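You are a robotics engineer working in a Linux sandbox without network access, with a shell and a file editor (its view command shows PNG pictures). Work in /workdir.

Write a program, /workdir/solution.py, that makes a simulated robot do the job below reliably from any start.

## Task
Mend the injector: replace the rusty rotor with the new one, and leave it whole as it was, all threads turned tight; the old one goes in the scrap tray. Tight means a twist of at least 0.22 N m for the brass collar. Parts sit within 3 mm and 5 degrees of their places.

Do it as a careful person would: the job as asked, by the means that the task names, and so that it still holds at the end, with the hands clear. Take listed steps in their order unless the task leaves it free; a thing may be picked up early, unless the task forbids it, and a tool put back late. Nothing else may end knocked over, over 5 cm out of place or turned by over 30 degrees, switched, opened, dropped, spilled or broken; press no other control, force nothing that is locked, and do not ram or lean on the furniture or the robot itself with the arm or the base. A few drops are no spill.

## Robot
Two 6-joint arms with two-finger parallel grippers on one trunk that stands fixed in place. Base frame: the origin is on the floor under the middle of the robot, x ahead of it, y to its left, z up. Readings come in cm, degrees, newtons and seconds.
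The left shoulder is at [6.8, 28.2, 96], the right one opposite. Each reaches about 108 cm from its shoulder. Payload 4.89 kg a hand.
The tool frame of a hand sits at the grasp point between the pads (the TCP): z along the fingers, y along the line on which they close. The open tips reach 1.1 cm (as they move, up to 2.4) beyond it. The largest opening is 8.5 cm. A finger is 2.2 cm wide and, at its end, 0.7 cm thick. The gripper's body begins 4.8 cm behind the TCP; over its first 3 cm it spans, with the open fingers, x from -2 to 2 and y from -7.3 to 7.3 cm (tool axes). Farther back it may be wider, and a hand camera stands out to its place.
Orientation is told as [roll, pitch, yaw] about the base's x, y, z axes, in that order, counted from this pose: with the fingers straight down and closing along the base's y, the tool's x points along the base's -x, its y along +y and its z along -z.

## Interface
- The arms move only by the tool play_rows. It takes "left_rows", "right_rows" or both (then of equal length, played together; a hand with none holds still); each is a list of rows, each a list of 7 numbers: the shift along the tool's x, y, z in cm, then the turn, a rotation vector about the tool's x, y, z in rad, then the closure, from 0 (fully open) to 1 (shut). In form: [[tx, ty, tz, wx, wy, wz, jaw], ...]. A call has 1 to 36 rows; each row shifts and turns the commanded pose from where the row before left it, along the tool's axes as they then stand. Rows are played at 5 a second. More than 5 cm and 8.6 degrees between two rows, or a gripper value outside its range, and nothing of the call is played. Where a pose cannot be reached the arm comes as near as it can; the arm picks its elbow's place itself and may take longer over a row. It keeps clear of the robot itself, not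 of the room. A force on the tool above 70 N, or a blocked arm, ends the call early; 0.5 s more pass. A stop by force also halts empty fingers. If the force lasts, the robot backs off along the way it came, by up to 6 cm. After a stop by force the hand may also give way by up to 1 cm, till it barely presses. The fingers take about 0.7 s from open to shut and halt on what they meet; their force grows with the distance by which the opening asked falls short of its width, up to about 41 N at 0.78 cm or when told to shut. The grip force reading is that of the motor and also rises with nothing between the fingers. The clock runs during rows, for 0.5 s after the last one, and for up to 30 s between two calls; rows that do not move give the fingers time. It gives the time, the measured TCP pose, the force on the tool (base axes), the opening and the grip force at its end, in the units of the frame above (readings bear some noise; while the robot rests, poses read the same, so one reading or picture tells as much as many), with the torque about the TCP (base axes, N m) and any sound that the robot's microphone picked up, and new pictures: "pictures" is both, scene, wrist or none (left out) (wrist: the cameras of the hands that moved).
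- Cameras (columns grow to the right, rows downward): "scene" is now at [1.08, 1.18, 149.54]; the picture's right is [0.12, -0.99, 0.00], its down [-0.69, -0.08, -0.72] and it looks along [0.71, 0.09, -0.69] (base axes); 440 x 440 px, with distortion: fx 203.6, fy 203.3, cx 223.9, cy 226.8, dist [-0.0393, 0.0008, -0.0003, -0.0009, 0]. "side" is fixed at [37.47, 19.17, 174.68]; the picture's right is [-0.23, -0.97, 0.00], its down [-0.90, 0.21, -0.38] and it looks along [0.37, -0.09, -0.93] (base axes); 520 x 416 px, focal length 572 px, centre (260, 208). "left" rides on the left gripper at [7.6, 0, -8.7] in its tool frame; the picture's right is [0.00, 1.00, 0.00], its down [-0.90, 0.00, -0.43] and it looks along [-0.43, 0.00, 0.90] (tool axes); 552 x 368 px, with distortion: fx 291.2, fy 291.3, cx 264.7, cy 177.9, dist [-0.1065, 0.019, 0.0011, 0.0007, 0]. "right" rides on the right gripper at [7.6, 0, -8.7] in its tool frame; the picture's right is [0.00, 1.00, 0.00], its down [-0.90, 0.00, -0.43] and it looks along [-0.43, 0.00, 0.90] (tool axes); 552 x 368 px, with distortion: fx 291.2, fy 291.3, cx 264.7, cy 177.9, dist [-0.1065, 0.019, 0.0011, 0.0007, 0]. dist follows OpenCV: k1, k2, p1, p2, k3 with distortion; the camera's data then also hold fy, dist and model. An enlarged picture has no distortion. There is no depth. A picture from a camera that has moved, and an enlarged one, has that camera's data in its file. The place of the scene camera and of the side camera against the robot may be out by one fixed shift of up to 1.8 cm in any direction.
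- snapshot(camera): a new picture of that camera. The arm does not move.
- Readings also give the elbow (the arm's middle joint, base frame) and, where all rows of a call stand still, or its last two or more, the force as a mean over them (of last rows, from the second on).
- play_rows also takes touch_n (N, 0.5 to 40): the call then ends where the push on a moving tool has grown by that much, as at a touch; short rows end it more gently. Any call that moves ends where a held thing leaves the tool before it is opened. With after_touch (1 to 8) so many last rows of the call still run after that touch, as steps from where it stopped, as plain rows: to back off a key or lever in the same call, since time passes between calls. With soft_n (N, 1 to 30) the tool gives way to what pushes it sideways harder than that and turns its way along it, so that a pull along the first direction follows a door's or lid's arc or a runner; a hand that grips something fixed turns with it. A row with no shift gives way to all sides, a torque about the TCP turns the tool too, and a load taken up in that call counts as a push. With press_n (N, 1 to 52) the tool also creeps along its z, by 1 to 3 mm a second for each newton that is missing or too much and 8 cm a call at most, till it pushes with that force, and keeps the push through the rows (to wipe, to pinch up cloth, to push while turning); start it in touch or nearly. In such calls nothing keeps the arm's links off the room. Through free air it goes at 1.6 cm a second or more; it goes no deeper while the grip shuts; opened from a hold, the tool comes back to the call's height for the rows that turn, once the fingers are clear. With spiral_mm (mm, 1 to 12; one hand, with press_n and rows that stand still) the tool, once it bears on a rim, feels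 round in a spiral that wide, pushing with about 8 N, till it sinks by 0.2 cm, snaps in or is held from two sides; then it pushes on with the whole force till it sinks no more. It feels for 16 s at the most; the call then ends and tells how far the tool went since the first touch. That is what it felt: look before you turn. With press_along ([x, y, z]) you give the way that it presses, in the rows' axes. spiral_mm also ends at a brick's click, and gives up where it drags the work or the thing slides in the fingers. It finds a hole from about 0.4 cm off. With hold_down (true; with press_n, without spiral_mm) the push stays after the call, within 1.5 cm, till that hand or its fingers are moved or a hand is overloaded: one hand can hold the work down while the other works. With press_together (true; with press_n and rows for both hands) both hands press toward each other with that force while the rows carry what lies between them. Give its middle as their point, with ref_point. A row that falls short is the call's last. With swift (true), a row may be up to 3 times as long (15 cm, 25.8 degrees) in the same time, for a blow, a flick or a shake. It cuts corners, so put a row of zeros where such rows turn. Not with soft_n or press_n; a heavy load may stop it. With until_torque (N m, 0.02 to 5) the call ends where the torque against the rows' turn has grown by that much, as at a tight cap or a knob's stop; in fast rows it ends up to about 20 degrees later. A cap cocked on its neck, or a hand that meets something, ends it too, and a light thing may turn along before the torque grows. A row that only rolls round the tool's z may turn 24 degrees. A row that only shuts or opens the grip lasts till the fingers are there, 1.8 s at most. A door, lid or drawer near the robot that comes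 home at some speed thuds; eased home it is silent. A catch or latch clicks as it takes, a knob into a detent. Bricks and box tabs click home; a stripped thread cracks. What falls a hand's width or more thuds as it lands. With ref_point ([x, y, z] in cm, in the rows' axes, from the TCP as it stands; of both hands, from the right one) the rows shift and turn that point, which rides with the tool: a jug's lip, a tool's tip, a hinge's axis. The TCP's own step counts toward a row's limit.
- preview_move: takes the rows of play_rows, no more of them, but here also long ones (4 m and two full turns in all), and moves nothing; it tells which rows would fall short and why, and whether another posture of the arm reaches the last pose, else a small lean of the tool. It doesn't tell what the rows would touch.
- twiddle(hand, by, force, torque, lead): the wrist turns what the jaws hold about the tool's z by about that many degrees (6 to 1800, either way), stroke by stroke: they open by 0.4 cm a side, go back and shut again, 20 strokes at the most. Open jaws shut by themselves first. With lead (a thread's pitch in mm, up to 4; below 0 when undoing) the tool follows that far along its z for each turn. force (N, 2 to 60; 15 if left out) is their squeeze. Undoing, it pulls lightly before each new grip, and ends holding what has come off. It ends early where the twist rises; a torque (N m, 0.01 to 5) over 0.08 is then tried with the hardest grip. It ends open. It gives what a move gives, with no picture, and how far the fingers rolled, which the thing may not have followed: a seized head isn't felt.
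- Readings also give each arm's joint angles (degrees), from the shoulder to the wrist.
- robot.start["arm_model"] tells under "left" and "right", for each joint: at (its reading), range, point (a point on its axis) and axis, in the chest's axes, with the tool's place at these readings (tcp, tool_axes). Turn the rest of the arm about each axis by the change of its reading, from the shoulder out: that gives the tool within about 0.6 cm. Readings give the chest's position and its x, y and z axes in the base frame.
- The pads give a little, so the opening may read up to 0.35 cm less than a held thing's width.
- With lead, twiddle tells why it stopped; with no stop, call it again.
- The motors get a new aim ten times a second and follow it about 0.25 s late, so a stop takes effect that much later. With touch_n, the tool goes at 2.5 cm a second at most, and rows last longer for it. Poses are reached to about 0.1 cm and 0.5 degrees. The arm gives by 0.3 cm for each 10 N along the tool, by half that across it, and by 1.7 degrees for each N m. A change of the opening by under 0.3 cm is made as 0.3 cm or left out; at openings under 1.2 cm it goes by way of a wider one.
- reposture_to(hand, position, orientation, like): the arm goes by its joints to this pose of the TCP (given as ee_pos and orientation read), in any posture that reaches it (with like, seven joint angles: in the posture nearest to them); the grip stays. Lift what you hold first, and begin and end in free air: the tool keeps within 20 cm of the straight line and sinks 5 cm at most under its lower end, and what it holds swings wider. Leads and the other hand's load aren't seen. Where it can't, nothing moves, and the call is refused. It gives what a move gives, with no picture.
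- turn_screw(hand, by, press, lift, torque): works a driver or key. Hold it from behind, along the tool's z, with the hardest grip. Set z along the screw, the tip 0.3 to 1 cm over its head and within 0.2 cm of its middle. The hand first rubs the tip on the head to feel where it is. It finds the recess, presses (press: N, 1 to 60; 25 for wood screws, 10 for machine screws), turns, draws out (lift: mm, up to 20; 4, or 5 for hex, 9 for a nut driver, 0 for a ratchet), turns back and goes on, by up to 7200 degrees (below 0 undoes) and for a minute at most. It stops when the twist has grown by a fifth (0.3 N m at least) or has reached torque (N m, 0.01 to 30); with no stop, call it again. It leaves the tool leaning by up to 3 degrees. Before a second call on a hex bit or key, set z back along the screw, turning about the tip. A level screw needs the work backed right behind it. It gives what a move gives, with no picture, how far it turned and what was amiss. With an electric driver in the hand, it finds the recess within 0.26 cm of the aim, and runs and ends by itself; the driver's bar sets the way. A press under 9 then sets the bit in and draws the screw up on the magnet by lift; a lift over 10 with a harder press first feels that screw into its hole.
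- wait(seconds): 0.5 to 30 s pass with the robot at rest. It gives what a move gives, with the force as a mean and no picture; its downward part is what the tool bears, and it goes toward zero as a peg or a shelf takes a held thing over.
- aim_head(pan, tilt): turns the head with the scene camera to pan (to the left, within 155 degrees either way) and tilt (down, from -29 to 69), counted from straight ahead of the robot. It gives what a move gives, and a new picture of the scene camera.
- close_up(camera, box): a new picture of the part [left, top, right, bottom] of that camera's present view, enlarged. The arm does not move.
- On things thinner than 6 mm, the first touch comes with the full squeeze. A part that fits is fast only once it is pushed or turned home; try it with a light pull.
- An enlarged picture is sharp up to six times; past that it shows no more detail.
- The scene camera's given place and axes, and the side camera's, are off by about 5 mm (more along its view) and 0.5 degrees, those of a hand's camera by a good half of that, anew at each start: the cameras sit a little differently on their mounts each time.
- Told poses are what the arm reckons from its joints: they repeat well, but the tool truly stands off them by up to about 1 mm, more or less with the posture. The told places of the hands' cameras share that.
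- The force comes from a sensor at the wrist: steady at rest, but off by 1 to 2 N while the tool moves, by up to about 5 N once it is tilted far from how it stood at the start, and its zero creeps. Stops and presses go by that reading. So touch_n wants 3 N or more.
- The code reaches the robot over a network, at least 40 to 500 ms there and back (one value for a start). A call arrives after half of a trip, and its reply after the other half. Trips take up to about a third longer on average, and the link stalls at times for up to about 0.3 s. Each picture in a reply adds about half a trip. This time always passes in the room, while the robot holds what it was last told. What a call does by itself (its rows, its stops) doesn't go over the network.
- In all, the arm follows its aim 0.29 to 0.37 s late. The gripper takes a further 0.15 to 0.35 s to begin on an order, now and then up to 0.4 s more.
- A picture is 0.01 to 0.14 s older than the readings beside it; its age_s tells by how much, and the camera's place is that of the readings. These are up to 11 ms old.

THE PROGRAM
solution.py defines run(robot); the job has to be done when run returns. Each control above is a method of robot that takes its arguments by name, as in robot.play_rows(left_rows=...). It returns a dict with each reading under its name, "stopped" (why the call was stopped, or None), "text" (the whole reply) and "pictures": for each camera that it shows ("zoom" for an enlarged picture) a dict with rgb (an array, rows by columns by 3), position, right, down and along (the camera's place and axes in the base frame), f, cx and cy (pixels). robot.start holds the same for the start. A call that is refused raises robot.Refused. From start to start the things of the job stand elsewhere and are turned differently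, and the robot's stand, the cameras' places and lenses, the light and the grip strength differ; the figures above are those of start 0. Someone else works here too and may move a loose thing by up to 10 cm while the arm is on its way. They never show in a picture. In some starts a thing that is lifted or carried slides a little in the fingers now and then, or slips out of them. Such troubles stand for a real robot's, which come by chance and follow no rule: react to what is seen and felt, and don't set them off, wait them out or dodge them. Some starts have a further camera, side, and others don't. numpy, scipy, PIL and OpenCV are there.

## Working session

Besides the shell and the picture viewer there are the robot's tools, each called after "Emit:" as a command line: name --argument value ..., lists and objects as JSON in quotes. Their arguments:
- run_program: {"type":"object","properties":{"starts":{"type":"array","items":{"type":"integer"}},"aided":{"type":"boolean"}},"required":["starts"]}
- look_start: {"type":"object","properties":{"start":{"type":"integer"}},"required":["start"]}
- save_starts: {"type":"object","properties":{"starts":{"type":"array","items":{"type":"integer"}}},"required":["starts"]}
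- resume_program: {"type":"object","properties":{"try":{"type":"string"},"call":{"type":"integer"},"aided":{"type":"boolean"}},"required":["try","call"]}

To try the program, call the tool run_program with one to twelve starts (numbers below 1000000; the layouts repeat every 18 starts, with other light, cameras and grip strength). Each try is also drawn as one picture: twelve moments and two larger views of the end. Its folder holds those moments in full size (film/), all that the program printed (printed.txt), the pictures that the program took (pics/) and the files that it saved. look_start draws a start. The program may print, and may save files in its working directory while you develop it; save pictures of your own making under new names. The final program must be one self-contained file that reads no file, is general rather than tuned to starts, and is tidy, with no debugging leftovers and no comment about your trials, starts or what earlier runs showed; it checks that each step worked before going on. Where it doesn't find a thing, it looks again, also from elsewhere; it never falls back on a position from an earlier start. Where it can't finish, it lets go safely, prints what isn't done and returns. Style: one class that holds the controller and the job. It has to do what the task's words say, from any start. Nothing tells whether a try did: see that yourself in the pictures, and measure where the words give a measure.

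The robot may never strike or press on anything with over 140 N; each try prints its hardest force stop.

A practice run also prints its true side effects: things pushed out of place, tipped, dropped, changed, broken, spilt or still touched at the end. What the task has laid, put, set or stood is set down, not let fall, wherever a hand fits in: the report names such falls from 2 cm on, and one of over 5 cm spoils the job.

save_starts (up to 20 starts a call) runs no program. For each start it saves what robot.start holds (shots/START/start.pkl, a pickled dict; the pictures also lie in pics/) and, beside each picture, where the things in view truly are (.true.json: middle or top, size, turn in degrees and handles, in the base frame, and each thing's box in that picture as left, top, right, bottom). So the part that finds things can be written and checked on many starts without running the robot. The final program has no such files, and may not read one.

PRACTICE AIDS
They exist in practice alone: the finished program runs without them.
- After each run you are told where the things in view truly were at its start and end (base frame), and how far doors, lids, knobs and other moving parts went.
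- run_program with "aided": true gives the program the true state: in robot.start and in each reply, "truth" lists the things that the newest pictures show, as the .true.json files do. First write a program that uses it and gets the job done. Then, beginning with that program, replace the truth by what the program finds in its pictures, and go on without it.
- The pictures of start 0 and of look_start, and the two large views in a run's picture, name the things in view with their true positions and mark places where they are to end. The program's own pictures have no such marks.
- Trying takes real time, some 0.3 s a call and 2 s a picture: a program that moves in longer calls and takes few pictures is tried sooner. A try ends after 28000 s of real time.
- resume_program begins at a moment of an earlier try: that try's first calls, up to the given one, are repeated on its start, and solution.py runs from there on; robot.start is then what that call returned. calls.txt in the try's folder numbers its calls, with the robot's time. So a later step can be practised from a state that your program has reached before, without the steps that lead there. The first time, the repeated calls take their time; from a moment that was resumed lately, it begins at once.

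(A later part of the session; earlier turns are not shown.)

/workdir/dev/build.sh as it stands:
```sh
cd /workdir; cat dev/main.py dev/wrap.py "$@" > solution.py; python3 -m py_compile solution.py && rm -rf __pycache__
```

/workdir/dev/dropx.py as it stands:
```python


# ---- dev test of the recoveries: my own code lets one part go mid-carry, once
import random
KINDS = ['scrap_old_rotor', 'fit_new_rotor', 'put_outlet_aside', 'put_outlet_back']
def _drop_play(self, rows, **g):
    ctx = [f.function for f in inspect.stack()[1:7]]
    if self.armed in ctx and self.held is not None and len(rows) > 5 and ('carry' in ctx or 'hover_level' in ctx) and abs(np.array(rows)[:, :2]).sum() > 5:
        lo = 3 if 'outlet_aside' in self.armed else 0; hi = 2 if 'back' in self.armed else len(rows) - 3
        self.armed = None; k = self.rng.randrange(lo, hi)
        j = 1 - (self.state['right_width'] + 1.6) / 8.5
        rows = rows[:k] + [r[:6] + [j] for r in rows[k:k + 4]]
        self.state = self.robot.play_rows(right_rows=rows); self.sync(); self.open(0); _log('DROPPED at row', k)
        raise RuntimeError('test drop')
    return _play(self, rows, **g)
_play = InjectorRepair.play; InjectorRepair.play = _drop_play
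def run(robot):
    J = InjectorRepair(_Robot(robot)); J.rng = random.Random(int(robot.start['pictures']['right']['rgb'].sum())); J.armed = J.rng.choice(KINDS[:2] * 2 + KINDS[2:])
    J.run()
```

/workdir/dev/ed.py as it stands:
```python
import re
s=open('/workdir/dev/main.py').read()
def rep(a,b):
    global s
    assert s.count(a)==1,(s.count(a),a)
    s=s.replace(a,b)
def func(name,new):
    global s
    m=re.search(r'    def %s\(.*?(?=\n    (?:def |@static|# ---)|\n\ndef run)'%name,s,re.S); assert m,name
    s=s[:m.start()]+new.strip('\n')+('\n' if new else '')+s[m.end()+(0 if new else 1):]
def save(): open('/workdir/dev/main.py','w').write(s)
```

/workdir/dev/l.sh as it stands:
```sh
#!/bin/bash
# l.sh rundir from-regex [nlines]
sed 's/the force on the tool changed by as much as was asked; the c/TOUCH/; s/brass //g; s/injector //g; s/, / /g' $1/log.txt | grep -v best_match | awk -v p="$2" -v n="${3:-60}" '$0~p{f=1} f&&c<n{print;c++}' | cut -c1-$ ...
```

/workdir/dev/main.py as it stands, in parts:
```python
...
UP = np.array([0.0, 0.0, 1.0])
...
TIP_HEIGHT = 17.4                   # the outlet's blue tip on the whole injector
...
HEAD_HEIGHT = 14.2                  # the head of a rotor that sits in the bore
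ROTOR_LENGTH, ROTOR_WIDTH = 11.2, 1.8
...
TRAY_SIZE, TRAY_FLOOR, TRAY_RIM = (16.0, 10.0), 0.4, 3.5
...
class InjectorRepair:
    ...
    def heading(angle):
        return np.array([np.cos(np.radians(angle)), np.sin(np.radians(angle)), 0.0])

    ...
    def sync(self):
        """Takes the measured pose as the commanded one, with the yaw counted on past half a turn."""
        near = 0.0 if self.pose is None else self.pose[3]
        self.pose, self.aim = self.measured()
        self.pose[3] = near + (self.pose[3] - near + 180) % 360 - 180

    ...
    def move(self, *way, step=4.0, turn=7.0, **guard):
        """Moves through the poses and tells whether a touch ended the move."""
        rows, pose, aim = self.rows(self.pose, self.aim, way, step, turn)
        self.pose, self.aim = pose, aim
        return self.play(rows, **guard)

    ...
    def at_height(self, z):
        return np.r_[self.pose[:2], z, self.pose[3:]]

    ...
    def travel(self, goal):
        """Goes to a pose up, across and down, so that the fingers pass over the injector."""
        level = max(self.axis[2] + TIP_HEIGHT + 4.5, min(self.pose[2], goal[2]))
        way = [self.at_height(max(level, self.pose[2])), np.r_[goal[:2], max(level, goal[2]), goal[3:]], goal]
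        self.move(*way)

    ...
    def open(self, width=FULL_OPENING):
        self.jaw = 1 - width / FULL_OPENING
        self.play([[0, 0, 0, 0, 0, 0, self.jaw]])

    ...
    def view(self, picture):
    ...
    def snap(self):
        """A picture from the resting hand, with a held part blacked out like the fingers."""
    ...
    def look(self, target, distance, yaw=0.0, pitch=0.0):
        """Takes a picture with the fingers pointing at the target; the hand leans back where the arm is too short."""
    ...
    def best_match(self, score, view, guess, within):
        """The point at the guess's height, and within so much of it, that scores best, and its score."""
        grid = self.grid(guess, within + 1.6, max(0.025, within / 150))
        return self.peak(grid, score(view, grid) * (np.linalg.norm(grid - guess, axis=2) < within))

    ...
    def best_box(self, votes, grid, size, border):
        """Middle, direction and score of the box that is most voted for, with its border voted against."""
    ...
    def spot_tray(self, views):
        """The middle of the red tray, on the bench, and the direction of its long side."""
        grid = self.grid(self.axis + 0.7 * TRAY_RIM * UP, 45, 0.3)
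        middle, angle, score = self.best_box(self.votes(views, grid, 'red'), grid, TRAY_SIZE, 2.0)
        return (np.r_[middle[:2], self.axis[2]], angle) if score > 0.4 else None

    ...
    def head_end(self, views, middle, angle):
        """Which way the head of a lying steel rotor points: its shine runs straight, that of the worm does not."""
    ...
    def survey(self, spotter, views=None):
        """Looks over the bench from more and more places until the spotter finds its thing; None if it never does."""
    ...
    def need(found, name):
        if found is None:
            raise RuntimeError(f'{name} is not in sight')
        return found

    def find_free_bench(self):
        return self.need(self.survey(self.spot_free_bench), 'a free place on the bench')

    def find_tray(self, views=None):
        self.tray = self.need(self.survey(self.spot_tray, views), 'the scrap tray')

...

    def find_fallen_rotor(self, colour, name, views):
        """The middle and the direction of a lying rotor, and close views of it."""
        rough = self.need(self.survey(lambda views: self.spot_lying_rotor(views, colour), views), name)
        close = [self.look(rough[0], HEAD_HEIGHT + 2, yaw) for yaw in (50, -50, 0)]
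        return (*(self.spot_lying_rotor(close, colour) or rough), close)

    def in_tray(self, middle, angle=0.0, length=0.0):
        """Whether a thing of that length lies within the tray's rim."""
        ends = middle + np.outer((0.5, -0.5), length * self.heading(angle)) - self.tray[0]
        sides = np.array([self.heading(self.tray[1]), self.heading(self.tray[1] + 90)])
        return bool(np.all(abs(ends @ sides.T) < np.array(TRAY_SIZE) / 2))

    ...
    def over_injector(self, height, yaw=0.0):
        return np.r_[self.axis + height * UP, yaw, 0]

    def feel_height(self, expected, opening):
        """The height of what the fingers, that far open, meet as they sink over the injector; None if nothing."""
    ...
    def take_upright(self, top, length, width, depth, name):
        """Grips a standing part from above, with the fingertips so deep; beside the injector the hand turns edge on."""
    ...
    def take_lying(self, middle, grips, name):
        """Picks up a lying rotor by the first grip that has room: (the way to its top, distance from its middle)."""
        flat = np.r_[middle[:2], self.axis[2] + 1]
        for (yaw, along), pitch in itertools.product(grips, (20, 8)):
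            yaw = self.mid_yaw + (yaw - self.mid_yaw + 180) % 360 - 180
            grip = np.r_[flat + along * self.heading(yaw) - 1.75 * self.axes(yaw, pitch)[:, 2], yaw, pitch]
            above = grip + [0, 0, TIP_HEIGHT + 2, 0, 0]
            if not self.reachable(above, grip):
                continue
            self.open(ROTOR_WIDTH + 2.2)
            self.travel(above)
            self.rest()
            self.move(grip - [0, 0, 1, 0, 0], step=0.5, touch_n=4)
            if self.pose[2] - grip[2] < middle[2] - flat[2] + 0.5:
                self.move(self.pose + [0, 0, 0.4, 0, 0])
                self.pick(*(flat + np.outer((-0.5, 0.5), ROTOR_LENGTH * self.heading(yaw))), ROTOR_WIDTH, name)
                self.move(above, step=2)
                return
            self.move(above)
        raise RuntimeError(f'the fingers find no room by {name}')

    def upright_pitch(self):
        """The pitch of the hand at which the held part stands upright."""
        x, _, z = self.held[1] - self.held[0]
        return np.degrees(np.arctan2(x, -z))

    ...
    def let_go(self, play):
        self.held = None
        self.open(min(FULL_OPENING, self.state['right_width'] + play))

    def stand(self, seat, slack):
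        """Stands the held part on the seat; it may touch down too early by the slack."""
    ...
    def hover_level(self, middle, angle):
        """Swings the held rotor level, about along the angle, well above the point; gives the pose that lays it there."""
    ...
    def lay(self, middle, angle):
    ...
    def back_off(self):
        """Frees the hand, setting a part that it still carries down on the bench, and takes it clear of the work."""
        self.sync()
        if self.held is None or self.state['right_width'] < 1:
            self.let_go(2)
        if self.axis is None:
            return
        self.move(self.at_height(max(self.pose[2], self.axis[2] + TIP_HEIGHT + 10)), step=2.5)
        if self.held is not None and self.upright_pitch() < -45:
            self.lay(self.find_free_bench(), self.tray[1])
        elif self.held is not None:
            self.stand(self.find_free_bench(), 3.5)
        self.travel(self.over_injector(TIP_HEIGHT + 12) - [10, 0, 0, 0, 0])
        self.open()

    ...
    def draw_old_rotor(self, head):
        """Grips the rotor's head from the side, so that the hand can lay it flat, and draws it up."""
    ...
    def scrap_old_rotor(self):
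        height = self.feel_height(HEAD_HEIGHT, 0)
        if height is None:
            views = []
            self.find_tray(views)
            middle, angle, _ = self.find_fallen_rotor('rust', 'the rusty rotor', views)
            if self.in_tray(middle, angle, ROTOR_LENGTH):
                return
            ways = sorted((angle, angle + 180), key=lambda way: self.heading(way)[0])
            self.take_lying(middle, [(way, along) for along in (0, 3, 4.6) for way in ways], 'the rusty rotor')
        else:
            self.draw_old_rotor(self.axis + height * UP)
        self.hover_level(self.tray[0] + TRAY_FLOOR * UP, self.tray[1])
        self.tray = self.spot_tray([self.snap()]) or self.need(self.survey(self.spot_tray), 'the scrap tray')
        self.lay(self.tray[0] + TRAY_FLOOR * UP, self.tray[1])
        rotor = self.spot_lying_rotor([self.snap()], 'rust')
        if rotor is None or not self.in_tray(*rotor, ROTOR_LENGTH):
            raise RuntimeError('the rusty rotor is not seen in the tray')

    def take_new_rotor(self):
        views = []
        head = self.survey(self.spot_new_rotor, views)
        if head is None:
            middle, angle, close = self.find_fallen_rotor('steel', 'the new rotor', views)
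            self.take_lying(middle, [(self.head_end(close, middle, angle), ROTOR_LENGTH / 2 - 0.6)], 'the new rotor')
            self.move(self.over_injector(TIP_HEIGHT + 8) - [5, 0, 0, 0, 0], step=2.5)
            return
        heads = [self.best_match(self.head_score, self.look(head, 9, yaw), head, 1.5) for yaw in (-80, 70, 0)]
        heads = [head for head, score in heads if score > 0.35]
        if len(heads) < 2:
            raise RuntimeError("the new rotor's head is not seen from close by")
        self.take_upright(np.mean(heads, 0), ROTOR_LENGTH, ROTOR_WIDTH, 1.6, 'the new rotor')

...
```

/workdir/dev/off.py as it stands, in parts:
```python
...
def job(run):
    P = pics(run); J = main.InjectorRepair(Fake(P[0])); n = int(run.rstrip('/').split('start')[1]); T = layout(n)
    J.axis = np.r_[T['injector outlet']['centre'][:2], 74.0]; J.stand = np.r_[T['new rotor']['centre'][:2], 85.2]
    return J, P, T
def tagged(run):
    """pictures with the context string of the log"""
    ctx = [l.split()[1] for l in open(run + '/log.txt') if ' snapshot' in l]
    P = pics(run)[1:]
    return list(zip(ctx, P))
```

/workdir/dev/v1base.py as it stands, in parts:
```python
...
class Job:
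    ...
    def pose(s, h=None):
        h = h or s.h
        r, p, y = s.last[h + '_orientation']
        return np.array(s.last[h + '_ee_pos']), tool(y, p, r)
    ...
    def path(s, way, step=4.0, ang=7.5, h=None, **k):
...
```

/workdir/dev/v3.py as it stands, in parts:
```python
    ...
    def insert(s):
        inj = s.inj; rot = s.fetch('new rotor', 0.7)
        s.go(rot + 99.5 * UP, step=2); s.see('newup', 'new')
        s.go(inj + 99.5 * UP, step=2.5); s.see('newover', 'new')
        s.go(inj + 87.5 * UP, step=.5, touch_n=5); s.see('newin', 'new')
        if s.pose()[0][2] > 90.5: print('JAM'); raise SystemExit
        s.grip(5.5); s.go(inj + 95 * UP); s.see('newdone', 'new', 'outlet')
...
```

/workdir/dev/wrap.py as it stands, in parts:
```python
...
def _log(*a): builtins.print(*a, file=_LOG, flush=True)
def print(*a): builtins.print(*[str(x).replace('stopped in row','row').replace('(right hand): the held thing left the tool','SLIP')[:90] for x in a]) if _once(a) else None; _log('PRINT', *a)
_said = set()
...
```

```bash
cd /workdir; cat > /tmp/e.py <<'E'
exec(open('/workdir/dev/ed.py').read())
rep('''    def find_fallen_rotor(self''','''    def find_standing_rotor(self, views):
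        """The new rotor's head, if close views agree that it is at the height of a standing rotor; else None."""
        head = self.survey(self.spot_new_rotor, views)
        if head is None:
            return None
        matches = [self.best_match(self.head_score, self.look(head, 9, yaw), head, 1.5) for yaw in (-80, 70, 0)]
        heads = np.array([head for head, score in matches if score > 0.35])
        return heads.mean(0) if len(heads) > 1 and np.ptp(heads, axis=0).max() < 0.6 else None

    def find_fallen_rotor(self''')
func('take_new_rotor','''
    def take_new_rotor(self):
        views = []
        head = self.find_standing_rotor(views)
        if head is not None:
            self.take_upright(head, ROTOR_LENGTH, ROTOR_WIDTH, 1.6, 'the new rotor')
            return
        middle, angle, close = self.find_fallen_rotor('steel', 'the new rotor', views)
        way = self.head_end(close, middle, angle)
        self.take_lying(middle, [(way, ROTOR_LENGTH / 2 - 0.6, pitch) for pitch in (20, 8)], 'the new rotor')
        self.move(self.over_injector(TIP_HEIGHT + 8) - [5, 0, 0, 0, 0], step=2.5)
''')
rep('''        """Picks up a lying rotor by the first grip that has room: (the way to its top, distance from its middle)."""''',
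    '''        """Picks up a lying rotor by the first grip that has room: (way to its top, distance from its middle, pitch)."""''')
rep('''for (yaw, along), pitch in itertools.product(grips, (20, 8)):''','''for yaw, along, pitch in grips:''')
rep('''            self.take_lying(middle, [(way, along) for along in (0, 3, 4.6) for way in ways], 'the rusty rotor')''',
'''            grips = [(way, along, pitch) for pitch in (10, -20) for along in (0, 3.5) for way in ways]
            self.take_lying(middle, grips, 'the rusty rotor')''')
rep('''        self.move(self.at_height(max(self.pose[2], self.axis[2] + TIP_HEIGHT + 10)), step=2.5)
''','''        rises = map(self.at_height, np.linspace(max(self.pose[2], self.axis[2] + TIP_HEIGHT + 10), self.pose[2], 6))
        self.move(next(filter(self.reachable, rises), self.pose), step=2.5)
''')
rep('''        self.travel(self.over_injector(TIP_HEIGHT + 12) - [10, 0, 0, 0, 0])
        self.open()''','''        self.move(self.at_height(self.pose[2]), self.over_injector(TIP_HEIGHT + 12) - [10, 0, 0, 0, 0])
        self.open()''')
save()
E
python3 /tmp/e.py; grep -n "def back_off" -A18 dev/main.py
```

```text
585:    def back_off(self):
586-        """Frees the hand, setting a part that it still carries down on the bench, and takes it clear of the work."""
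587-        self.sync()
588-        if self.held is None or self.state['right_width'] < 1:
589-            self.let_go(2)
590-        if self.axis is None:
591-            return
592-        rises = map(self.at_height, np.linspace(max(self.pose[2], self.axis[2] + TIP_HEIGHT + 10), self.pose[2], 6))
593-        self.move(next(filter(self.reachable, rises), self.pose), step=2.5)
594-        if self.held is not None and self.upright_pitch() < -45:
595-            self.lay(self.find_free_bench(), self.tray[1])
596-        elif self.held is not None:
597-            self.stand(self.find_free_bench(), 3.5)
598-        self.move(self.at_height(self.pose[2]), self.over_injector(TIP_HEIGHT + 12) - [10, 0, 0, 0, 0])
599-        self.open()
600-
601-    # ---------------------------------------------------------------- the job
602-
603-    def find_injector(self):
```

```bash
cd /workdir; cat > /tmp/e.py <<'E'
exec(open('/workdir/dev/ed.py').read())
func('back_off','''
    def rise(self):
        """Goes straight up to well over the injector, or as far as the arm can."""
        heights = np.linspace(max(self.pose[2], self.axis[2] + TIP_HEIGHT + 10), self.pose[2], 6)
        self.move(next(filter(self.reachable, map(self.at_height, heights)), self.pose), step=2.5)

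    def back_off(self):
        """Frees the hand, setting a part that it still carries down on the bench, and takes it clear of the work."""
        self.sync()
        if self.held is None or self.state['right_width'] < 1:
            self.let_go(2)
        else:
            self.rise()
            if self.upright_pitch() < -45:
                self.lay(self.find_free_bench(), self.tray[1])
            else:
                self.stand(self.find_free_bench(), 3.5)
        if self.axis is not None:
            self.rise()
            self.move(self.over_injector(TIP_HEIGHT + 12) - [10, 0, 0, 0, 0])
            self.open()
''')
save()
E
python3 /tmp/e.py; sed -i 's/J.armed = J.rng.choice(KINDS\[:2\] \* 2 + KINDS\[2:\])/J.armed = J.rng.choice(KINDS[1:2])/' dev/dropx.py; dev/build.sh dev/dropx.py; tail -3 dev/dropx.py
```

```text
def run(robot):
    J = InjectorRepair(_Robot(robot)); J.rng = random.Random(int(robot.start['pictures']['right']['rgb'].sum())); J.armed = J.rng.choice(KINDS[1:2])
    J.run()
```

Emit:
run_program --starts '[144,145,146,147,148,149,150,151]' --aided true

```text
start 144: the program ran to its end; ended at 659 s after 462 calls; force stops 0; side effects: none; picture: runs/024_start144/film.png
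truly, at the start (base frame, cm): new rotor middle [64.0, -6.7, 79.6], turned -135.0 degrees; injector outlet middle [74.2, 4.2, 88.6], turned -135.0 degrees; brass collar middle [74.2, 4.2, 85.7], turned -135.0 degrees; worm scrap top [72.8, 23.3, 74.4], turned -133.0 degrees
truly, at the end (base frame, cm): new rotor middle [68.8, -5.2, 75.0], turned 43.0 degrees; injector outlet middle [60.4, 10.8, 76.8], turned -135.0 degrees; brass collar middle [60.4, 10.8, 75.1], turned -137.0 degrees; rusty rotor middle [73.8, 22.9, 75.4], turned -35.0 degrees; worm scrap top [72.8, 23.3, 74.4], turned -133.0 degrees; injector leaflet middle [88.8, -7.2, 87.3], turned -133.0 degrees; scrap tray middle [72.8, 23.3, 75.7], turned -133.0 degrees
fit the new rotor: test drop
fit the new rotor: the new rotor is not in sight
fit the new rotor: a pose is out of reach
fit the new rotor: the fingers find no room by the new rotor
Not done: fit the new rotor; put the outlet back; tighten the collar

start 145: the program ran to its end; ended at 677 s after 364 calls; force stops 0; side effects: none; picture: runs/024_start145/film.png
truly, at the start (base frame, cm): new rotor middle [64.0, -13.8, 79.6], turned -135.0 degrees; injector outlet middle [74.2, -2.8, 88.6], turned -135.0 degrees; brass collar middle [74.2, -2.8, 85.7], turned -135.0 degrees; worm scrap top [72.8, 16.2, 74.4], turned -133.0 degrees; scrap tray middle [72.8, 16.2, 75.7], turned -133.0 degrees
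truly, at the end (base frame, cm): new rotor middle [74.2, -2.8, 82.6], turned 33.0 degrees; injector outlet middle [74.2, -2.8, 88.6], turned -133.0 degrees; brass collar middle [74.2, -2.8, 85.7], turned 127.0 degrees; rusty rotor middle [73.1, 16.6, 75.4], turned 145.0 degrees; worm scrap top [72.9, 16.3, 74.4], turned -133.0 degrees; scrap tray middle [72.9, 16.3, 75.7], turned -133.0 degrees; injector leaflet middle [94.3, -13.7, 87.3], turned -141.0 degrees
fit the new rotor: test drop
The injector is mended.

start 146: the program ran to its end; ended at 745 s after 505 calls; force stops 0; side effects: none; picture: runs/024_start146/film.png
truly, at the start (base frame, cm): new rotor middle [67.5, -31.5, 79.6], turned -135.0 degrees; injector outlet middle [77.8, -20.5, 88.6], turned -135.0 degrees; brass collar middle [77.8, -20.5, 85.7], turned -135.0 degrees; worm scrap top [76.4, -1.4, 74.4], turned -133.0 degrees
truly, at the end (base frame, cm): new rotor middle [77.1, -31.7, 75.0], turned -107.0 degrees; injector outlet middle [63.7, -14.2, 76.8], turned -135.0 degrees; brass collar middle [63.7, -14.2, 75.1], turned -138.0 degrees; rusty rotor middle [77.0, -1.2, 75.4], turned 138.0 degrees; worm scrap top [76.4, -1.4, 74.4], turned -133.0 degrees; scrap tray middle [76.4, -1.4, 75.7], turned -133.0 degrees; injector leaflet middle [98.8, -30.2, 87.3], turned -119.0 degrees
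fit the new rotor: test drop
fit the new rotor: the fingers did not close on the new rotor
Not done: fit the new rotor; put the outlet back; tighten the collar

start 147: the program ran to its end; ended at 573 s after 366 calls; force stops 0; side effects: none; picture: runs/024_start147/film.png
truly, at the start (base frame, cm): new rotor middle [71.1, -20.9, 79.6], turned -135.0 degrees; injector outlet middle [81.3, -9.9, 88.6], turned -135.0 degrees; brass collar middle [81.3, -9.9, 85.7], turned -135.0 degrees; worm scrap top [79.9, 9.2, 74.4], turned -133.0 degrees
truly, at the end (base frame, cm): new rotor middle [81.3, -10.0, 82.6], turned -54.0 degrees; injector outlet middle [81.3, -10.0, 88.6], turned -130.0 degrees; brass collar middle [81.3, -9.9, 85.7], turned -129.0 degrees; rusty rotor middle [80.3, 9.5, 75.4], turned 137.0 degrees; worm scrap top [79.9, 9.2, 74.4], turned -133.0 degrees; scrap tray middle [79.9, 9.2, 75.7], turned -133.0 degrees; injector leaflet middle [99.9, -29.2, 87.3], turned -129.0 degrees
fit the new rotor: test drop
The injector is mended.

start 148: the program ran to its end; ended at 565 s after 354 calls; force stops 0; side effects: none; picture: runs/024_start148/film.png
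truly, at the start (base frame, cm): new rotor middle [71.1, -20.9, 79.6], turned -135.0 degrees; injector outlet middle [81.3, -9.9, 88.6], turned -135.0 degrees; brass collar middle [81.3, -9.9, 85.7], turned -135.0 degrees; worm scrap top [79.9, 9.2, 74.4], turned -133.0 degrees
truly, at the end (base frame, cm): new rotor middle [81.4, -9.9, 82.6], turned 138.0 degrees; injector outlet middle [81.3, -9.8, 88.6], turned -135.0 degrees; brass collar middle [81.3, -9.9, 85.7], turned 134.0 degrees; rusty rotor middle [80.7, 9.0, 75.4], turned -43.0 degrees; worm scrap top [79.9, 9.2, 74.4], turned -133.0 degrees; scrap tray middle [79.9, 9.2, 75.7], turned -133.0 degrees; injector leaflet middle [101.2, -30.3, 87.3], turned -130.0 degrees
fit the new rotor: test drop
The injector is mended.

start 149: the program ran to its end; ended at 805 s after 499 calls; force stops 0; side effects: worm rotor on the floor; picture: runs/024_start149/film.png
truly, at the start (base frame, cm): new rotor middle [53.4, -17.3, 79.6], turned -135.0 degrees; injector outlet middle [63.6, -6.4, 88.6], turned -135.0 degrees; brass collar middle [63.6, -6.4, 85.7], turned -135.0 degrees; worm scrap top [62.2, 12.7, 74.4], turned -133.0 degrees; scrap tray middle [62.2, 12.7, 75.7], turned -133.0 degrees
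truly, at the end (base frame, cm): new rotor middle [43.4, -53.1, 1.0], turned 7.0 degrees; injector outlet middle [53.4, -3.8, 76.8], turned -110.0 degrees; brass collar middle [53.4, -3.8, 75.1], turned 134.0 degrees; rusty rotor middle [62.7, 13.1, 75.4], turned 146.0 degrees; worm scrap top [62.2, 12.7, 74.4], turned -133.0 degrees; scrap tray middle [62.2, 12.7, 75.7], turned -133.0 degrees; injector leaflet middle [82.4, -23.3, 87.3], turned -125.0 degrees
undo the collar and put the outlet aside: row 8 SLIP
lay the rusty rotor in the scrap tray: row 4 SLIP
lay the rusty rotor in the scrap tray: row 3 SLIP
fit the new rotor: test drop
fit the new rotor: the fingers find no room by the new rotor
fit the new rotor: the new rotor is not in sight
Not done: fit the new rotor; put the outlet back; tighten the collar

start 150: the program ran to its end; ended at 629 s after 357 calls; force stops 0; side effects: none; picture: runs/024_start150/film.png
truly, at the start (base frame, cm): new rotor middle [56.9, -13.8, 79.6], turned -135.0 degrees; injector outlet middle [67.2, -2.8, 88.6], turned -135.0 degrees; brass collar middle [67.2, -2.8, 85.7], turned -135.0 degrees; worm scrap top [65.8, 16.2, 74.4], turned -133.0 degrees; scrap tray middle [65.8, 16.2, 75.7], turned -133.0 degrees
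truly, at the end (base frame, cm): new rotor middle [67.2, -2.8, 82.6], turned -79.0 degrees; injector outlet middle [67.1, -2.8, 88.6], turned -135.0 degrees; brass collar middle [67.2, -2.8, 85.7], turned 130.0 degrees; rusty rotor middle [66.0, 16.5, 75.4], turned 146.0 degrees; worm scrap top [65.8, 16.3, 74.4], turned -133.0 degrees; scrap tray middle [65.8, 16.3, 75.7], turned -133.0 degrees; injector leaflet middle [91.9, -10.7, 87.3], turned -120.0 degrees
fit the new rotor: test drop
The injector is mended.

start 151: the program ran to its end; ended at 716 s after 450 calls; force stops 0; side effects: none; picture: runs/024_start151/film.png
truly, at the start (base frame, cm): new rotor middle [64.0, -13.8, 79.6], turned -135.0 degrees; injector outlet middle [74.2, -2.8, 88.6], turned -135.0 degrees; brass collar middle [74.2, -2.8, 85.7], turned -135.0 degrees; worm scrap top [72.8, 16.2, 74.4], turned -133.0 degrees; scrap tray middle [72.8, 16.2, 75.7], turned -133.0 degrees
truly, at the end (base frame, cm): new rotor middle [74.2, -2.8, 82.6], turned 168.0 degrees; injector outlet middle [74.2, -2.8, 88.6], turned -131.0 degrees; brass collar middle [74.2, -2.8, 85.7], turned 135.0 degrees; rusty rotor middle [73.1, 16.7, 75.4], turned 145.0 degrees; worm scrap top [72.8, 16.3, 74.4], turned -133.0 degrees; scrap tray middle [72.8, 16.3, 75.7], turned -133.0 degrees; injector leaflet middle [96.2, -19.1, 87.3], turned -121.0 degrees
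fit the new rotor: test drop
fit the new rotor: the new rotor did not go down the bore
The injector is mended.
```

```bash
cd /workdir; f() { dev/l.sh runs/024_start$1 DROPPED 400 420 | grep -E "$2" | grep -v "rest<snap" | sed -E 's/ T \[[^]]*\]//; s/gf [0-9.]+ //; s/_drop_play<//; s/\| outlet.*//; s/stopped in row/ROW/; s/\(right hand.*//' | cut -c1-170| head -$3; }; for n in 145 147 148 150 151; do echo == $n; f $n "= (head_end)|PRINT|grasp<pick<take_lying" 8;  grep "find_outlet" runs/024_start$n/log.txt | grep -o "new rotor [^|]*" | tail -1; grep -o "new rotor [^|]*" runs/024_start$n/log.txt | tail -1; done; for n in 144 146 149; do echo == $n; f $n "= (spot_l|head_end)|PRINT|grasp|take_lying.*stopped|[0-9]*[05] snap<look<find_f" 24; done
```

```text
== 145
PRINT fit the new rotor: test drop
   = head_end 51 
273 open<grasp<pick<take_lying t 475.1 [65.8 4.93 76.75] [0.1 7.8 51.0] F [0.1 -0.4 -0.4] w 1.76 q -22.0  
PRINT The is mended.
new rotor [74.2, -2.8, 82.6] y33.0 t0 
new rotor [74.2, -2.8, 82.6] y33.0 t0 
== 147
PRINT fit the new rotor: test drop
   = head_end 48 
265 open<grasp<pick<take_lying t 381.5 [73.69 -2.64 76.93] [-0.1 20.1 47.8] F [-1.1 0.6 -0.2] w 1.81 q -23.5  
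PRINT The is mended.
new rotor [81.3, -10.0, 82.6] y-54.0 t0 
new rotor [81.3, -10.0, 82.6] y-54.0 t0 
== 148
PRINT fit the new rotor: test drop
   = head_end 51 
263 open<grasp<pick<take_lying t 386.7 [89.55 -23.81 76.85] [0.1 7.9 50.9] F [0.1 0.4 -0.4] w 1.81 q -45.7  
PRINT The is mended.
new rotor [81.4, -9.9, 82.6] y138.0 t0 
new rotor [81.4, -9.9, 82.6] y138.0 t0 
== 150
PRINT fit the new rotor: test drop
   = head_end 153 
266 open<grasp<pick<take_lying t 433.1 [50.15 -1.52 76.88] [0.0 20.0 152.8] F [-1.3 -0.6 1.8] w 1.75 q -117.4  
PRINT The is mended.
new rotor [67.2, -2.8, 82.6] y-79.0 t0 
new rotor [67.2, -2.8, 82.6] y-79.0 t0 
== 151
PRINT fit the new rotor: test drop
   = head_end 288 
270 open<grasp<pick<take_lying t 396.0 [80.24 -20.91 76.88] [0.1 20.2 -72.2] F [-0.2 0.5 -0.7] w 1.81 q 70.9  
PRINT fit the new rotor: the new rotor did not go down the bore
   = head_end 237 
359 open<grasp<pick<take_lying t 530.8 [55.38 -7.94 76.89] [0.0 20.3 -123.0] F [-0.5 0.0 -0.8] w 1.76 q 141.0  
PRINT The is mended.
new rotor [74.2, -2.8, 82.6] y168.0 t0 
new rotor [74.2, -2.8, 82.6] y168.0 t0 
== 144
PRINT fit the new rotor: test drop
   = spot_lying_rotor None 
   = spot_lying_rotor None 
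   = spot_lying_rotor None 
   = spot_lying_rotor None 
   = spot_lying_rotor None 
PRINT fit the new rotor: the new rotor is not in sight
   = spot_lying_rotor None 
   = spot_lying_rotor None 
   = spot_lying_rotor None 
   = spot_lying_rotor None 
   = spot_lying_rotor None 
PRINT fit the new rotor: the new rotor is not in sight
   = spot_lying_rotor (array([68.85 -5.03 76.05]) 132) 
335 snap<look<find_fallen_rotor<take_new_rotor<fit_new_rotor snapshot | new rotor [68.8 -5.2 75.0] y43.0 t90 
   = spot_lying_rotor (array([57.25 21.37 77.05]) 45) 
   = head_end 225 
PRINT fit the new rotor: a pose is out of reach
   = spot_lying_rotor (array([68.85 -5.03 76.05]) 132) 
   = spot_lying_rotor (array([57.45 21.57 77.05]) 45) 
   = head_end 45 
PRINT fit the new rotor: the fingers find no room by the new rotor
   = spot_lying_rotor (array([68.85 -5.03 76.05]) 132) 
   = spot_lying_rotor (array([57.25 21.37 77.05]) 45) 
== 146
PRINT fit the new rotor: test drop
   = spot_lying_rotor (array([ 77.6  -31.83  75.07]) 162) 
   = spot_lying_rotor (array([64.    0.77 76.07]) 45) 
   = head_end 225 
262 move<take_lying<take_new_rotor<fit_new_rotor t 381.0 [60.05 -3.23 76.5] [0.1 20.1 -135.0] F [-1.5 0.9 0.9] w 4.06 q 157.4 ROW 5 
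264 open<grasp<pick<take_lying t 383.5 [60.03 -3.24 76.88] [0.0 20.1 -135.0] F [-1.6 0.5 -0.6] w 0.0 q 157.4  
PRINT fit the new rotor: the fingers did not close on the new rotor
   = spot_lying_rotor (array([ 77.6  -31.83  75.07]) 162) 
   = spot_lying_rotor (array([63.8   0.57 76.07]) 45) 
   = head_end 225 
318 move<take_lying<take_new_rotor<fit_new_rotor t 467.6 [59.88 -3.42 76.51] [0.2 19.8 -135.0] F [-0.8 0.5 1.4] w 3.98 q 157.3 ROW 5 
320 open<grasp<pick<take_lying t 470.1 [59.87 -3.45 76.91] [-0.4 19.6 -135.2] F [-0.9 0.4 0.0] w 0.0 q 157.3  
PRINT fit the new rotor: the fingers did not close on the new rotor
   = spot_lying_rotor (array([ 77.4  -31.63  75.07]) 162) 
   = spot_lying_rotor (array([64.    0.77 76.07]) 45) 
   = head_end 225 
378 move<take_lying<take_new_rotor<fit_new_rotor t 555.8 [60.14 -3.22 76.5] [0.1 20.2 -135.0] F [-1.2 1.8 1.5] w 4.06 q 157.4 ROW 5 
380 open<grasp<pick<take_lying t 558.3 [60.16 -3.24 76.9] [0.0 20.2 -135.1] F [-0.6 0.5 -0.2] w 0.0 q 157.4  
PRINT fit the new rotor: the fingers did not close on the new rotor
   = spot_lying_rotor (array([ 77.6  -31.83  75.07]) 162) 
   = spot_lying_rotor (array([64.    0.77 76.07]) 45) 
   = head_end 225 
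438 move<take_lying<take_new_rotor<fit_new_rotor t 643.1 [60.06 -3.23 76.52] [0.3 19.8 -134.8] F [-0.9 0.6 0.6] w 4.06 q 157.3 ROW 5 
440 open<grasp<pick<take_lying t 645.6 [60.02 -3.25 76.88] [-0.2 19.5 -135.0] F [-0.5 0.5 -0.2] w 0.0 q 157.3  
== 149
PRINT fit the new rotor: test drop
   = spot_lying_rotor (array([ 68.3  -33.45  75.  ]) 90) 
   = spot_lying_rotor (array([ 65.9  -12.25  77.  ]) 48) 
   = head_end 48 
327 move<take_lying<take_new_rotor<fit_new_rotor t 545.2 [69.76 -8.07 81.0] [0.2 20.3 47.9] F [2.5 1.1 1.3] w 4.0 q -26.0 ROW 32 
333 move<take_lying<take_new_rotor<fit_new_rotor t 557.6 [69.34 -8.35 84.08] [0.2 7.6 48.3] F [1.6 -0.2 0.2] w 4.0 q -29.6 ROW 27 
PRINT fit the new rotor: the fingers find no room by the new rotor
   = spot_lying_rotor None 
   = spot_lying_rotor None 
   = spot_lying_rotor None 
   = spot_lying_rotor None 
   = spot_lying_rotor None 
PRINT fit the new rotor: the new rotor is not in sight
   = spot_lying_rotor None 
   = spot_lying_rotor None 
   = spot_lying_rotor None 
   = spot_lying_rotor None 
   = spot_lying_rotor None 
PRINT fit the new rotor: the new rotor is not in sight
   = spot_lying_rotor None 
   = spot_lying_rotor None 
   = spot_lying_rotor None 
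   = spot_lying_rotor None 
   = spot_lying_rotor None 
```

```bash
cd /workdir; cat > /tmp/e.py <<'E'
exec(open('/workdir/dev/ed.py').read())
func('spot_lying_rotor','''
    def spot_lying_rotor(self, views, colour, near, within):
        """The middle and the direction of a lying rotor: a bar of its colour that was not there at first."""
        found = []
        for height in (1, 2, 3):
            grid = self.grid(np.r_[near[:2], self.axis[2] + height], within + 6, 0.2)
            before = cv2.blur(self.votes(self.first_views, grid, colour), (7, 7)) > -0.4
            votes = np.where(before, -0.5, self.votes(views, grid, colour))
            found.append(self.best_box(votes, grid, (ROTOR_LENGTH, ROTOR_WIDTH), 1.5))
        middle, angle, score = max(found, key=lambda match: match[2])
        return (middle, angle) if score > 0.5 else None
''')
rep("self.spot_lying_rotor(views, colour), views), name)","self.spot_lying_rotor(views, colour, self.axis, 26), views), name)")
rep("self.spot_lying_rotor(close, colour) or rough","self.spot_lying_rotor(close, colour, rough[0], 2) or rough")
rep("self.spot_lying_rotor([self.snap()], 'rust')","self.spot_lying_rotor([self.snap()], 'rust', self.tray[0], 6)")
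save()
E
python3 /tmp/e.py; cat > /tmp/a.py <<'E'
import sys; sys.path.insert(0,'/workdir/dev')
from off import *
for n in (144,146,149,145,147,148,150,151):
    run=f'/workdir/runs/024_start{n}'
    J,P,T=job(run); tg=tagged(run)
    L=[l for l in open(run+'/log.txt') if ' snapshot' in l]
    J.first_views=[J.view(p) for c,p in tg if 'look_round' in c]
    idx=[i for i,(c,p) in enumerate(tg) if 'snap<look<find_fallen' in c][:3]
    sv=[i for i,(c,p) in enumerate(tg) if 'survey' in c and i<idx[0]][-7:]
    r=J.spot_lying_rotor([J.view(tg[i][1]) for i in sv],'steel',J.axis,26)
    close=[J.view(tg[i][1]) for i in idx]
    print(n,r,r and J.spot_lying_rotor(close,'steel',r[0],2), re.findall(r'new rotor [^|]*',L[idx[0]]), re.findall(r'new rotor [^|]*',L[idx[2]]))
E
python3 /tmp/a.py
```

```text
144 (array([68.8, -5.2, 76. ]), 132) (array([68.8, -5. , 75. ]), 132) ['new rotor [68.8, -5.2, 75.0] y43.0 t90 '] ['new rotor [68.8, -5.2, 75.0] y43.0 t90 ']
146 (array([ 77.4, -32.1,  75. ]), 162) (array([ 77.4, -31.9,  75. ]), 162) ['new rotor [77.1, -31.7, 75.0] y-107.0 t90 '] ['new rotor [77.1, -31.7, 75.0] y-107.0 t90 ']
149 None None ['new rotor [43.4, -53.1, 1.0] y7.0 t90 '] ['new rotor [43.4, -53.1, 1.0] y7.0 t90 ']
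145 None None ['new rotor [62.6, 0.8, 75.0] y141.0 t90 '] ['new rotor [62.6, 0.8, 75.0] y141.0 t90 ']
147 None None ['new rotor [69.8, -6.6, 75.0] y-43.0 t90 '] ['new rotor [69.8, -6.6, 75.0] y-43.0 t90 ']
148 None None ['new rotor [86.1, -27.8, 75.0] y141.0 t90 '] ['new rotor [86.1, -27.8, 75.0] y141.0 t90 ']
150 (array([55.2, -3.4, 75. ]), 150) (array([55.4, -3.8, 75. ]), 153) ['new rotor [55.1, -4.0, 75.0] y60.0 t90 '] ['new rotor [55.1, -4.0, 75.0] y60.0 t90 ']
151 (array([ 78. , -15.8,  75. ]), 108) (array([ 78.4, -16. ,  75. ]), 108) ['new rotor [78.5, -15.6, 75.0] y18.0 t90 '] ['new rotor [78.5, -15.6, 75.0] y18.0 t90 ']
```

```bash
cd /workdir; cat > /tmp/a.py <<'E'
import sys; sys.path.insert(0,'/workdir/dev')
from off import *
def spot(J,views,colour,near,within):
    found=[]
    for height in (1,2,3):
        grid=J.grid(np.r_[near[:2],J.axis[2]+height],within+6,0.2)
        before=cv2.blur(J.votes(J.first_views,grid,colour),(7,7))>-0.4
        found.append(J.best_box(np.where(before,-0.5,J.votes(views,grid,colour)),grid,(11.2,1.8),1.5))
    m,a,s=max(found,key=lambda m:m[2]); return m,a,round(s,2)
for run,col in [(f'024_start{n}','steel') for n in (144,146,149,145,147,148,150,151)]+[(f'022_start{n}','rust') for n in (128,135,136,129)]:
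    run='/workdir/runs/'+run
    J,P,T=job(run); tg=tagged(run)
    L=[l for l in open(run+'/log.txt') if ' snapshot' in l]
    J.first_views=[J.view(p) for c,p in tg if 'look_round' in c]
    idx=[i for i,(c,p) in enumerate(tg) if 'snap<look<find_fallen' in c][:3]
    sv=[]; i=idx[0]-1
    while 'survey' in tg[i][0] or 'find_standing' in tg[i][0]:
        if 'survey' in tg[i][0]: sv.insert(0,i)
        i-=1
    V=[J.view(tg[i][1]) for i in sv]
    rs=[spot(J,V[:k],col,J.axis,26) for k in range(3,min(len(V),7)+1)]
    best=max(rs,key=lambda r:r[2])
    close=[J.view(tg[i][1]) for i in idx]
    print(run[-3:],' '.join('%.0f,%.0f:%.2f'%(*r[0][:2],r[2]) for r in rs),'| close',spot(J,close,col,best[0],2), re.findall(r'(?:new|rusty) rotor [^|]*t(?:90|10\d|8\d)',L[idx[0]])[:1])
E
python3 /tmp/a.py
```

```text
144 81,4:0.41 42,-28:0.00 82,3:0.31 81,4:0.40 42,-28:0.00 | close (array([79.8,  5.8, 77. ]), 66, 0.27) ['new rotor [68.8, -5.2, 75.0] y43.0 t90']
146 83,-21:0.39 84,-20:0.38 84,-20:0.38 83,-21:0.41 46,-52:0.00 | close (array([ 82. , -22.5,  75. ]), 45, 0.48) ['new rotor [77.1, -31.7, 75.0] y-107.0 t90']
149 70,-6:0.41 70,-6:0.38 70,-6:0.37 70,-6:0.40 32,-38:0.00 | close (array([ 67., -11.,  77.]), 48, 0.52) ['new rotor [43.4, -53.1, 1.0] y7.0 t90']
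145 80,-3:0.37 80,-3:0.33 80,-3:0.33 80,-3:0.36 | close (array([85., -4., 76.]), 12, 0.42) ['new rotor [62.6, 0.8, 75.0] y141.0 t90']
147 88,-10:0.41 88,-10:0.38 88,-10:0.38 88,-10:0.41 49,-42:0.00 | close (array([93.3, -9.7, 76. ]), 3, 0.53) ['new rotor [69.8, -6.6, 75.0] y-43.0 t90']
148 88,-10:0.42 87,-10:0.40 87,-10:0.38 86,-10:0.42 | close (array([ 84.5, -13.9,  77. ]), 45, 0.55) ['new rotor [86.1, -27.8, 75.0] y141.0 t90']
150 35,-35:0.00 35,-35:0.00 35,-35:0.00 35,-35:0.00 35,-35:0.00 | close (array([ 27.2, -42.8,  75. ]), 0, 0.0) ['new rotor [55.1, -4.0, 75.0] y60.0 t90']
151 80,-4:0.39 42,-35:0.00 42,-35:0.00 80,-4:0.39 42,-35:0.00 | close (array([78.4,  2.2, 77. ]), 87, 0.5) ['new rotor [78.5, -15.6, 75.0] y18.0 t90']
128 72,-5:0.66 | close (array([71.8, -5.1, 76. ]), 159, 0.73) ['rusty rotor [72.1, -5.2, 77.0] y-65.0 t109']
135 92,2:0.85 | close (array([92.1,  2.5, 75. ]), 168, 0.83) ['rusty rotor [92.0, 2.1, 75.0] y-103.0 t90']
136 65,-1:0.83 | close (array([65. , -1.6, 75. ]), 132, 0.85) ['rusty rotor [65.1, -1.8, 75.0] y-136.0 t90']
129 80,7:0.81 | close (array([80.1,  7.1, 75. ]), 18, 0.83) ['rusty rotor [79.9, 7.1, 75.4] y-73.0 t90']
```

```bash
cd /workdir; python3 - <<'E'
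s=open('/tmp/a.py').read()
s=s.replace("    V=[J.view","    k=sum(' snapshot' in l for l in open(run+'/log.txt').read().split('DROPPED')[0].split('\\n')); sv=[i for i in sv if i>=k]\n    V=[J.view")
open('/tmp/a.py','w').write(s)
E
python3 /tmp/a.py | head -8
```

```text
144 69,-5:0.53 83,3:0.29 69,-5:0.54 69,-5:0.54 42,-28:0.00 | close (array([68.8, -5. , 75. ]), 132, 0.55) ['new rotor [68.8, -5.2, 75.0] y43.0 t90']
146 77,-32:0.77 77,-32:0.76 77,-32:0.75 77,-32:0.76 77,-32:0.76 | close (array([ 77.4, -31.9,  75. ]), 162, 0.69) ['new rotor [77.1, -31.7, 75.0] y-107.0 t90']
149 70,-6:0.40 67,-32:0.31 68,-32:0.35 68,-32:0.35 68,-32:0.37 | close (array([ 67.2, -10.8,  77. ]), 48, 0.52) ['new rotor [43.4, -53.1, 1.0] y7.0 t90']
145 62,0:0.68 | close (array([62.4,  0.6, 75. ]), 51, 0.62) ['new rotor [62.6, 0.8, 75.0] y141.0 t90']
147 70,-7:0.66 70,-7:0.63 70,-7:0.63 | close (array([70.3, -6.7, 75. ]), 48, 0.63) ['new rotor [69.8, -6.6, 75.0] y-43.0 t90']
148 86,-28:0.75 | close (array([ 86.3, -27.5,  75. ]), 51, 0.7) ['new rotor [86.1, -27.8, 75.0] y141.0 t90']
150 55,-3:0.76 55,-3:0.77 55,-3:0.77 55,-3:0.78 55,-3:0.80 | close (array([55.4, -3.8, 75. ]), 153, 0.74) ['new rotor [55.1, -4.0, 75.0] y60.0 t90']
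151 78,-16:0.76 78,-16:0.75 78,-16:0.74 78,-16:0.76 78,-16:0.77 | close (array([ 78.4, -16. ,  75. ]), 108, 0.66) ['new rotor [78.5, -15.6, 75.0] y18.0 t90']
```

```bash
cd /workdir; cat > /tmp/e.py <<'E'
exec(open('/workdir/dev/ed.py').read())
func('scrap_old_rotor','''
    def take_old_rotor(self):
        """Takes the rusty rotor from the bore or from where it fell; False if it already lies in the tray."""
        height = self.feel_height(HEAD_HEIGHT, 0)
        if height is not None:
            self.draw_old_rotor(self.axis + height * UP)
            return True
        views = []
        self.find_tray(views)
        middle, angle, _ = self.find_fallen_rotor('rust', 'the rusty rotor', views)
        if self.in_tray(middle, angle, ROTOR_LENGTH):
            return False
        ways = sorted((angle, angle + 180), key=lambda way: self.heading(way)[0])
        grips = [(way, along, pitch) for pitch in (10, -20) for along in (0, 3.5) for way in ways]
        self.take_lying(middle, grips, 'the rusty rotor')
        return True

    def scrap_old_rotor(self):
        if not self.take_old_rotor():
            return
        self.hover_level(self.tray[0] + TRAY_FLOOR * UP, self.tray[1])
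        self.tray = self.spot_tray([self.snap()]) or self.need(self.survey(self.spot_tray), 'the scrap tray')
        self.lay(self.tray[0] + TRAY_FLOOR * UP, self.tray[1])
        views = [self.snap()]
        self.tray = self.need(self.spot_tray(views), 'the scrap tray')
        rotor = self.spot_lying_rotor(views, 'rust', self.tray[0], 6)
        if rotor is None or not self.in_tray(*rotor, ROTOR_LENGTH):
            raise RuntimeError('the rusty rotor is not seen in the tray')
''')
save()
E
python3 /tmp/e.py; awk 'length>120{print FILENAME": "FNR": "length}' dev/main.py; for c in $(grep -oE "^[A-Z_, ]+ =" dev/main.py | tr -d '=,' ); do echo -n "$c:$(grep -c "\b$c\b" dev/main.py) "; done; echo; for f in $(grep -oP "(?<=def )\w+" dev/main.py); do n=$(grep -c "\b$f\b" dev/main.py); [ $n -lt 2 ] && echo unused $f; done; cat > /tmp/a.py <<'E'
import sys; sys.path.insert(0,'/workdir/dev')
from off import *
for run in sorted(glob.glob('/workdir/runs/021_*')+glob.glob('/workdir/runs/024_*')):
    J,P,T=job(run); tg=tagged(run)
    J.first_views=[J.view(p) for c,p in tg if 'look_round' in c]
    v=[J.view(p) for c,p in tg if c.startswith('snap<scrap_old')][-1]
    grid=J.grid(J.axis+0.7*3.5*main.UP,45,0.3)
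    m,a,s=J.best_box(J.votes([v],grid,'red'),grid,main.TRAY_SIZE,2.0)
    J.tray=J.spot_tray([v]); r=J.spot_lying_rotor([v],'rust',J.tray[0],6)
    print(run[-12:],(m-T['scrap tray']['centre'])[:2],a,round(s,2),r and ((r[0]-J.tray[0]),r[1],J.in_tray(*r,11.2)))
E
python3 /tmp/a.py
```

```text
dev/main.py: 286: 121
dev/main.py: 306: 122
dev/main.py: 402: 128
dev/main.py: 566: 122
dev/main.py: 688: 122
UP:29 FULL_OPENING:4 FINGERTIP:4 LEFT_REST:2 SEARCH_POSES:2 SURVEY_PLACES:2 TRIES:2 TIP_HEIGHT:14 TIP_RADII:4 OUTLET_LENGTH:5 OUTLET_WIDTH:4 COLLAR_HEIGHT:6 COLLAR_WIDTH:8 THREAD_PITCH:3 THREAD_LENGTH:2 NECK_HEIGHT:4 HEAD_HEIGHT:9 ROTOR_LENGTH:11 ROTOR_WIDTH:7 BLOCK_HEIGHT:2 TRAY_SIZE:3 TRAY_FLOOR:3 TRAY_RIM:2 TIGHT:2 COLOURS:2 
unused __init__
021_start105 [0.3  0.35] 48 0.73 (array([ 0.4, -0.6,  1. ]), 48, True)
021_start117 [0.2  0.15] 48 0.74 (array([0. , 0.2, 1. ]), 48, True)
021_start118 [0.2 0.4] 48 0.75 (array([0.4, 0.2, 1. ]), 48, True)
021_start119 [-0.1  0.8] 48 0.79 (array([0. , 0.6, 1. ]), 54, True)
021_start120 [-0.1 -0.1] 48 0.81 (array([0.4, 0.2, 1. ]), 54, True)
021_start121 [0.2  0.45] 48 0.74 (array([0.2, 0.4, 1. ]), 48, True)
021_start122 [0.2  0.35] 48 0.73 (array([0.6, 0.8, 1. ]), 48, True)
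021_start123 [0.6  0.05] 48 0.74 (array([0.4, 0.6, 1. ]), 48, True)
021_start124 [-0.1   0.35] 48 0.74 (array([ 0.6, -1. ,  1. ]), 48, True)
021_start125 [0.5 0.4] 48 0.68 (array([-0.2,  0. ,  1. ]), 48, True)
/021_start40 [0.2  0.45] 48 0.73 (array([0. , 0.2, 1. ]), 45, True)
/021_start55 [-0.1   0.15] 45 0.8 (array([0.4, 0.2, 1. ]), 54, True)
024_start144 [0.2 0.1] 48 0.75 (array([ 0.8, -0.4,  1. ]), 54, True)
024_start145 [0.2  0.75] 45 0.72 (array([0.2, 0.2, 1. ]), 54, True)
024_start146 [0.3  0.45] 48 0.7 (array([0.4, 0.2, 1. ]), 48, True)
024_start147 [ 0.2  -0.15] 48 0.74 (array([0. , 0.2, 1. ]), 45, True)
024_start148 [0.5  0.15] 48 0.72 (array([ 0.4, -0.4,  1. ]), 48, True)
024_start149 [0.5 0.1] 48 0.74 (array([0.2, 0.4, 1. ]), 57, True)
024_start150 [ 0.6  -0.15] 48 0.77 (array([0. , 0.2, 1. ]), 57, True)
024_start151 [-0.1  0.5] 48 0.79 (array([0.2, 0.4, 1. ]), 54, True)
```

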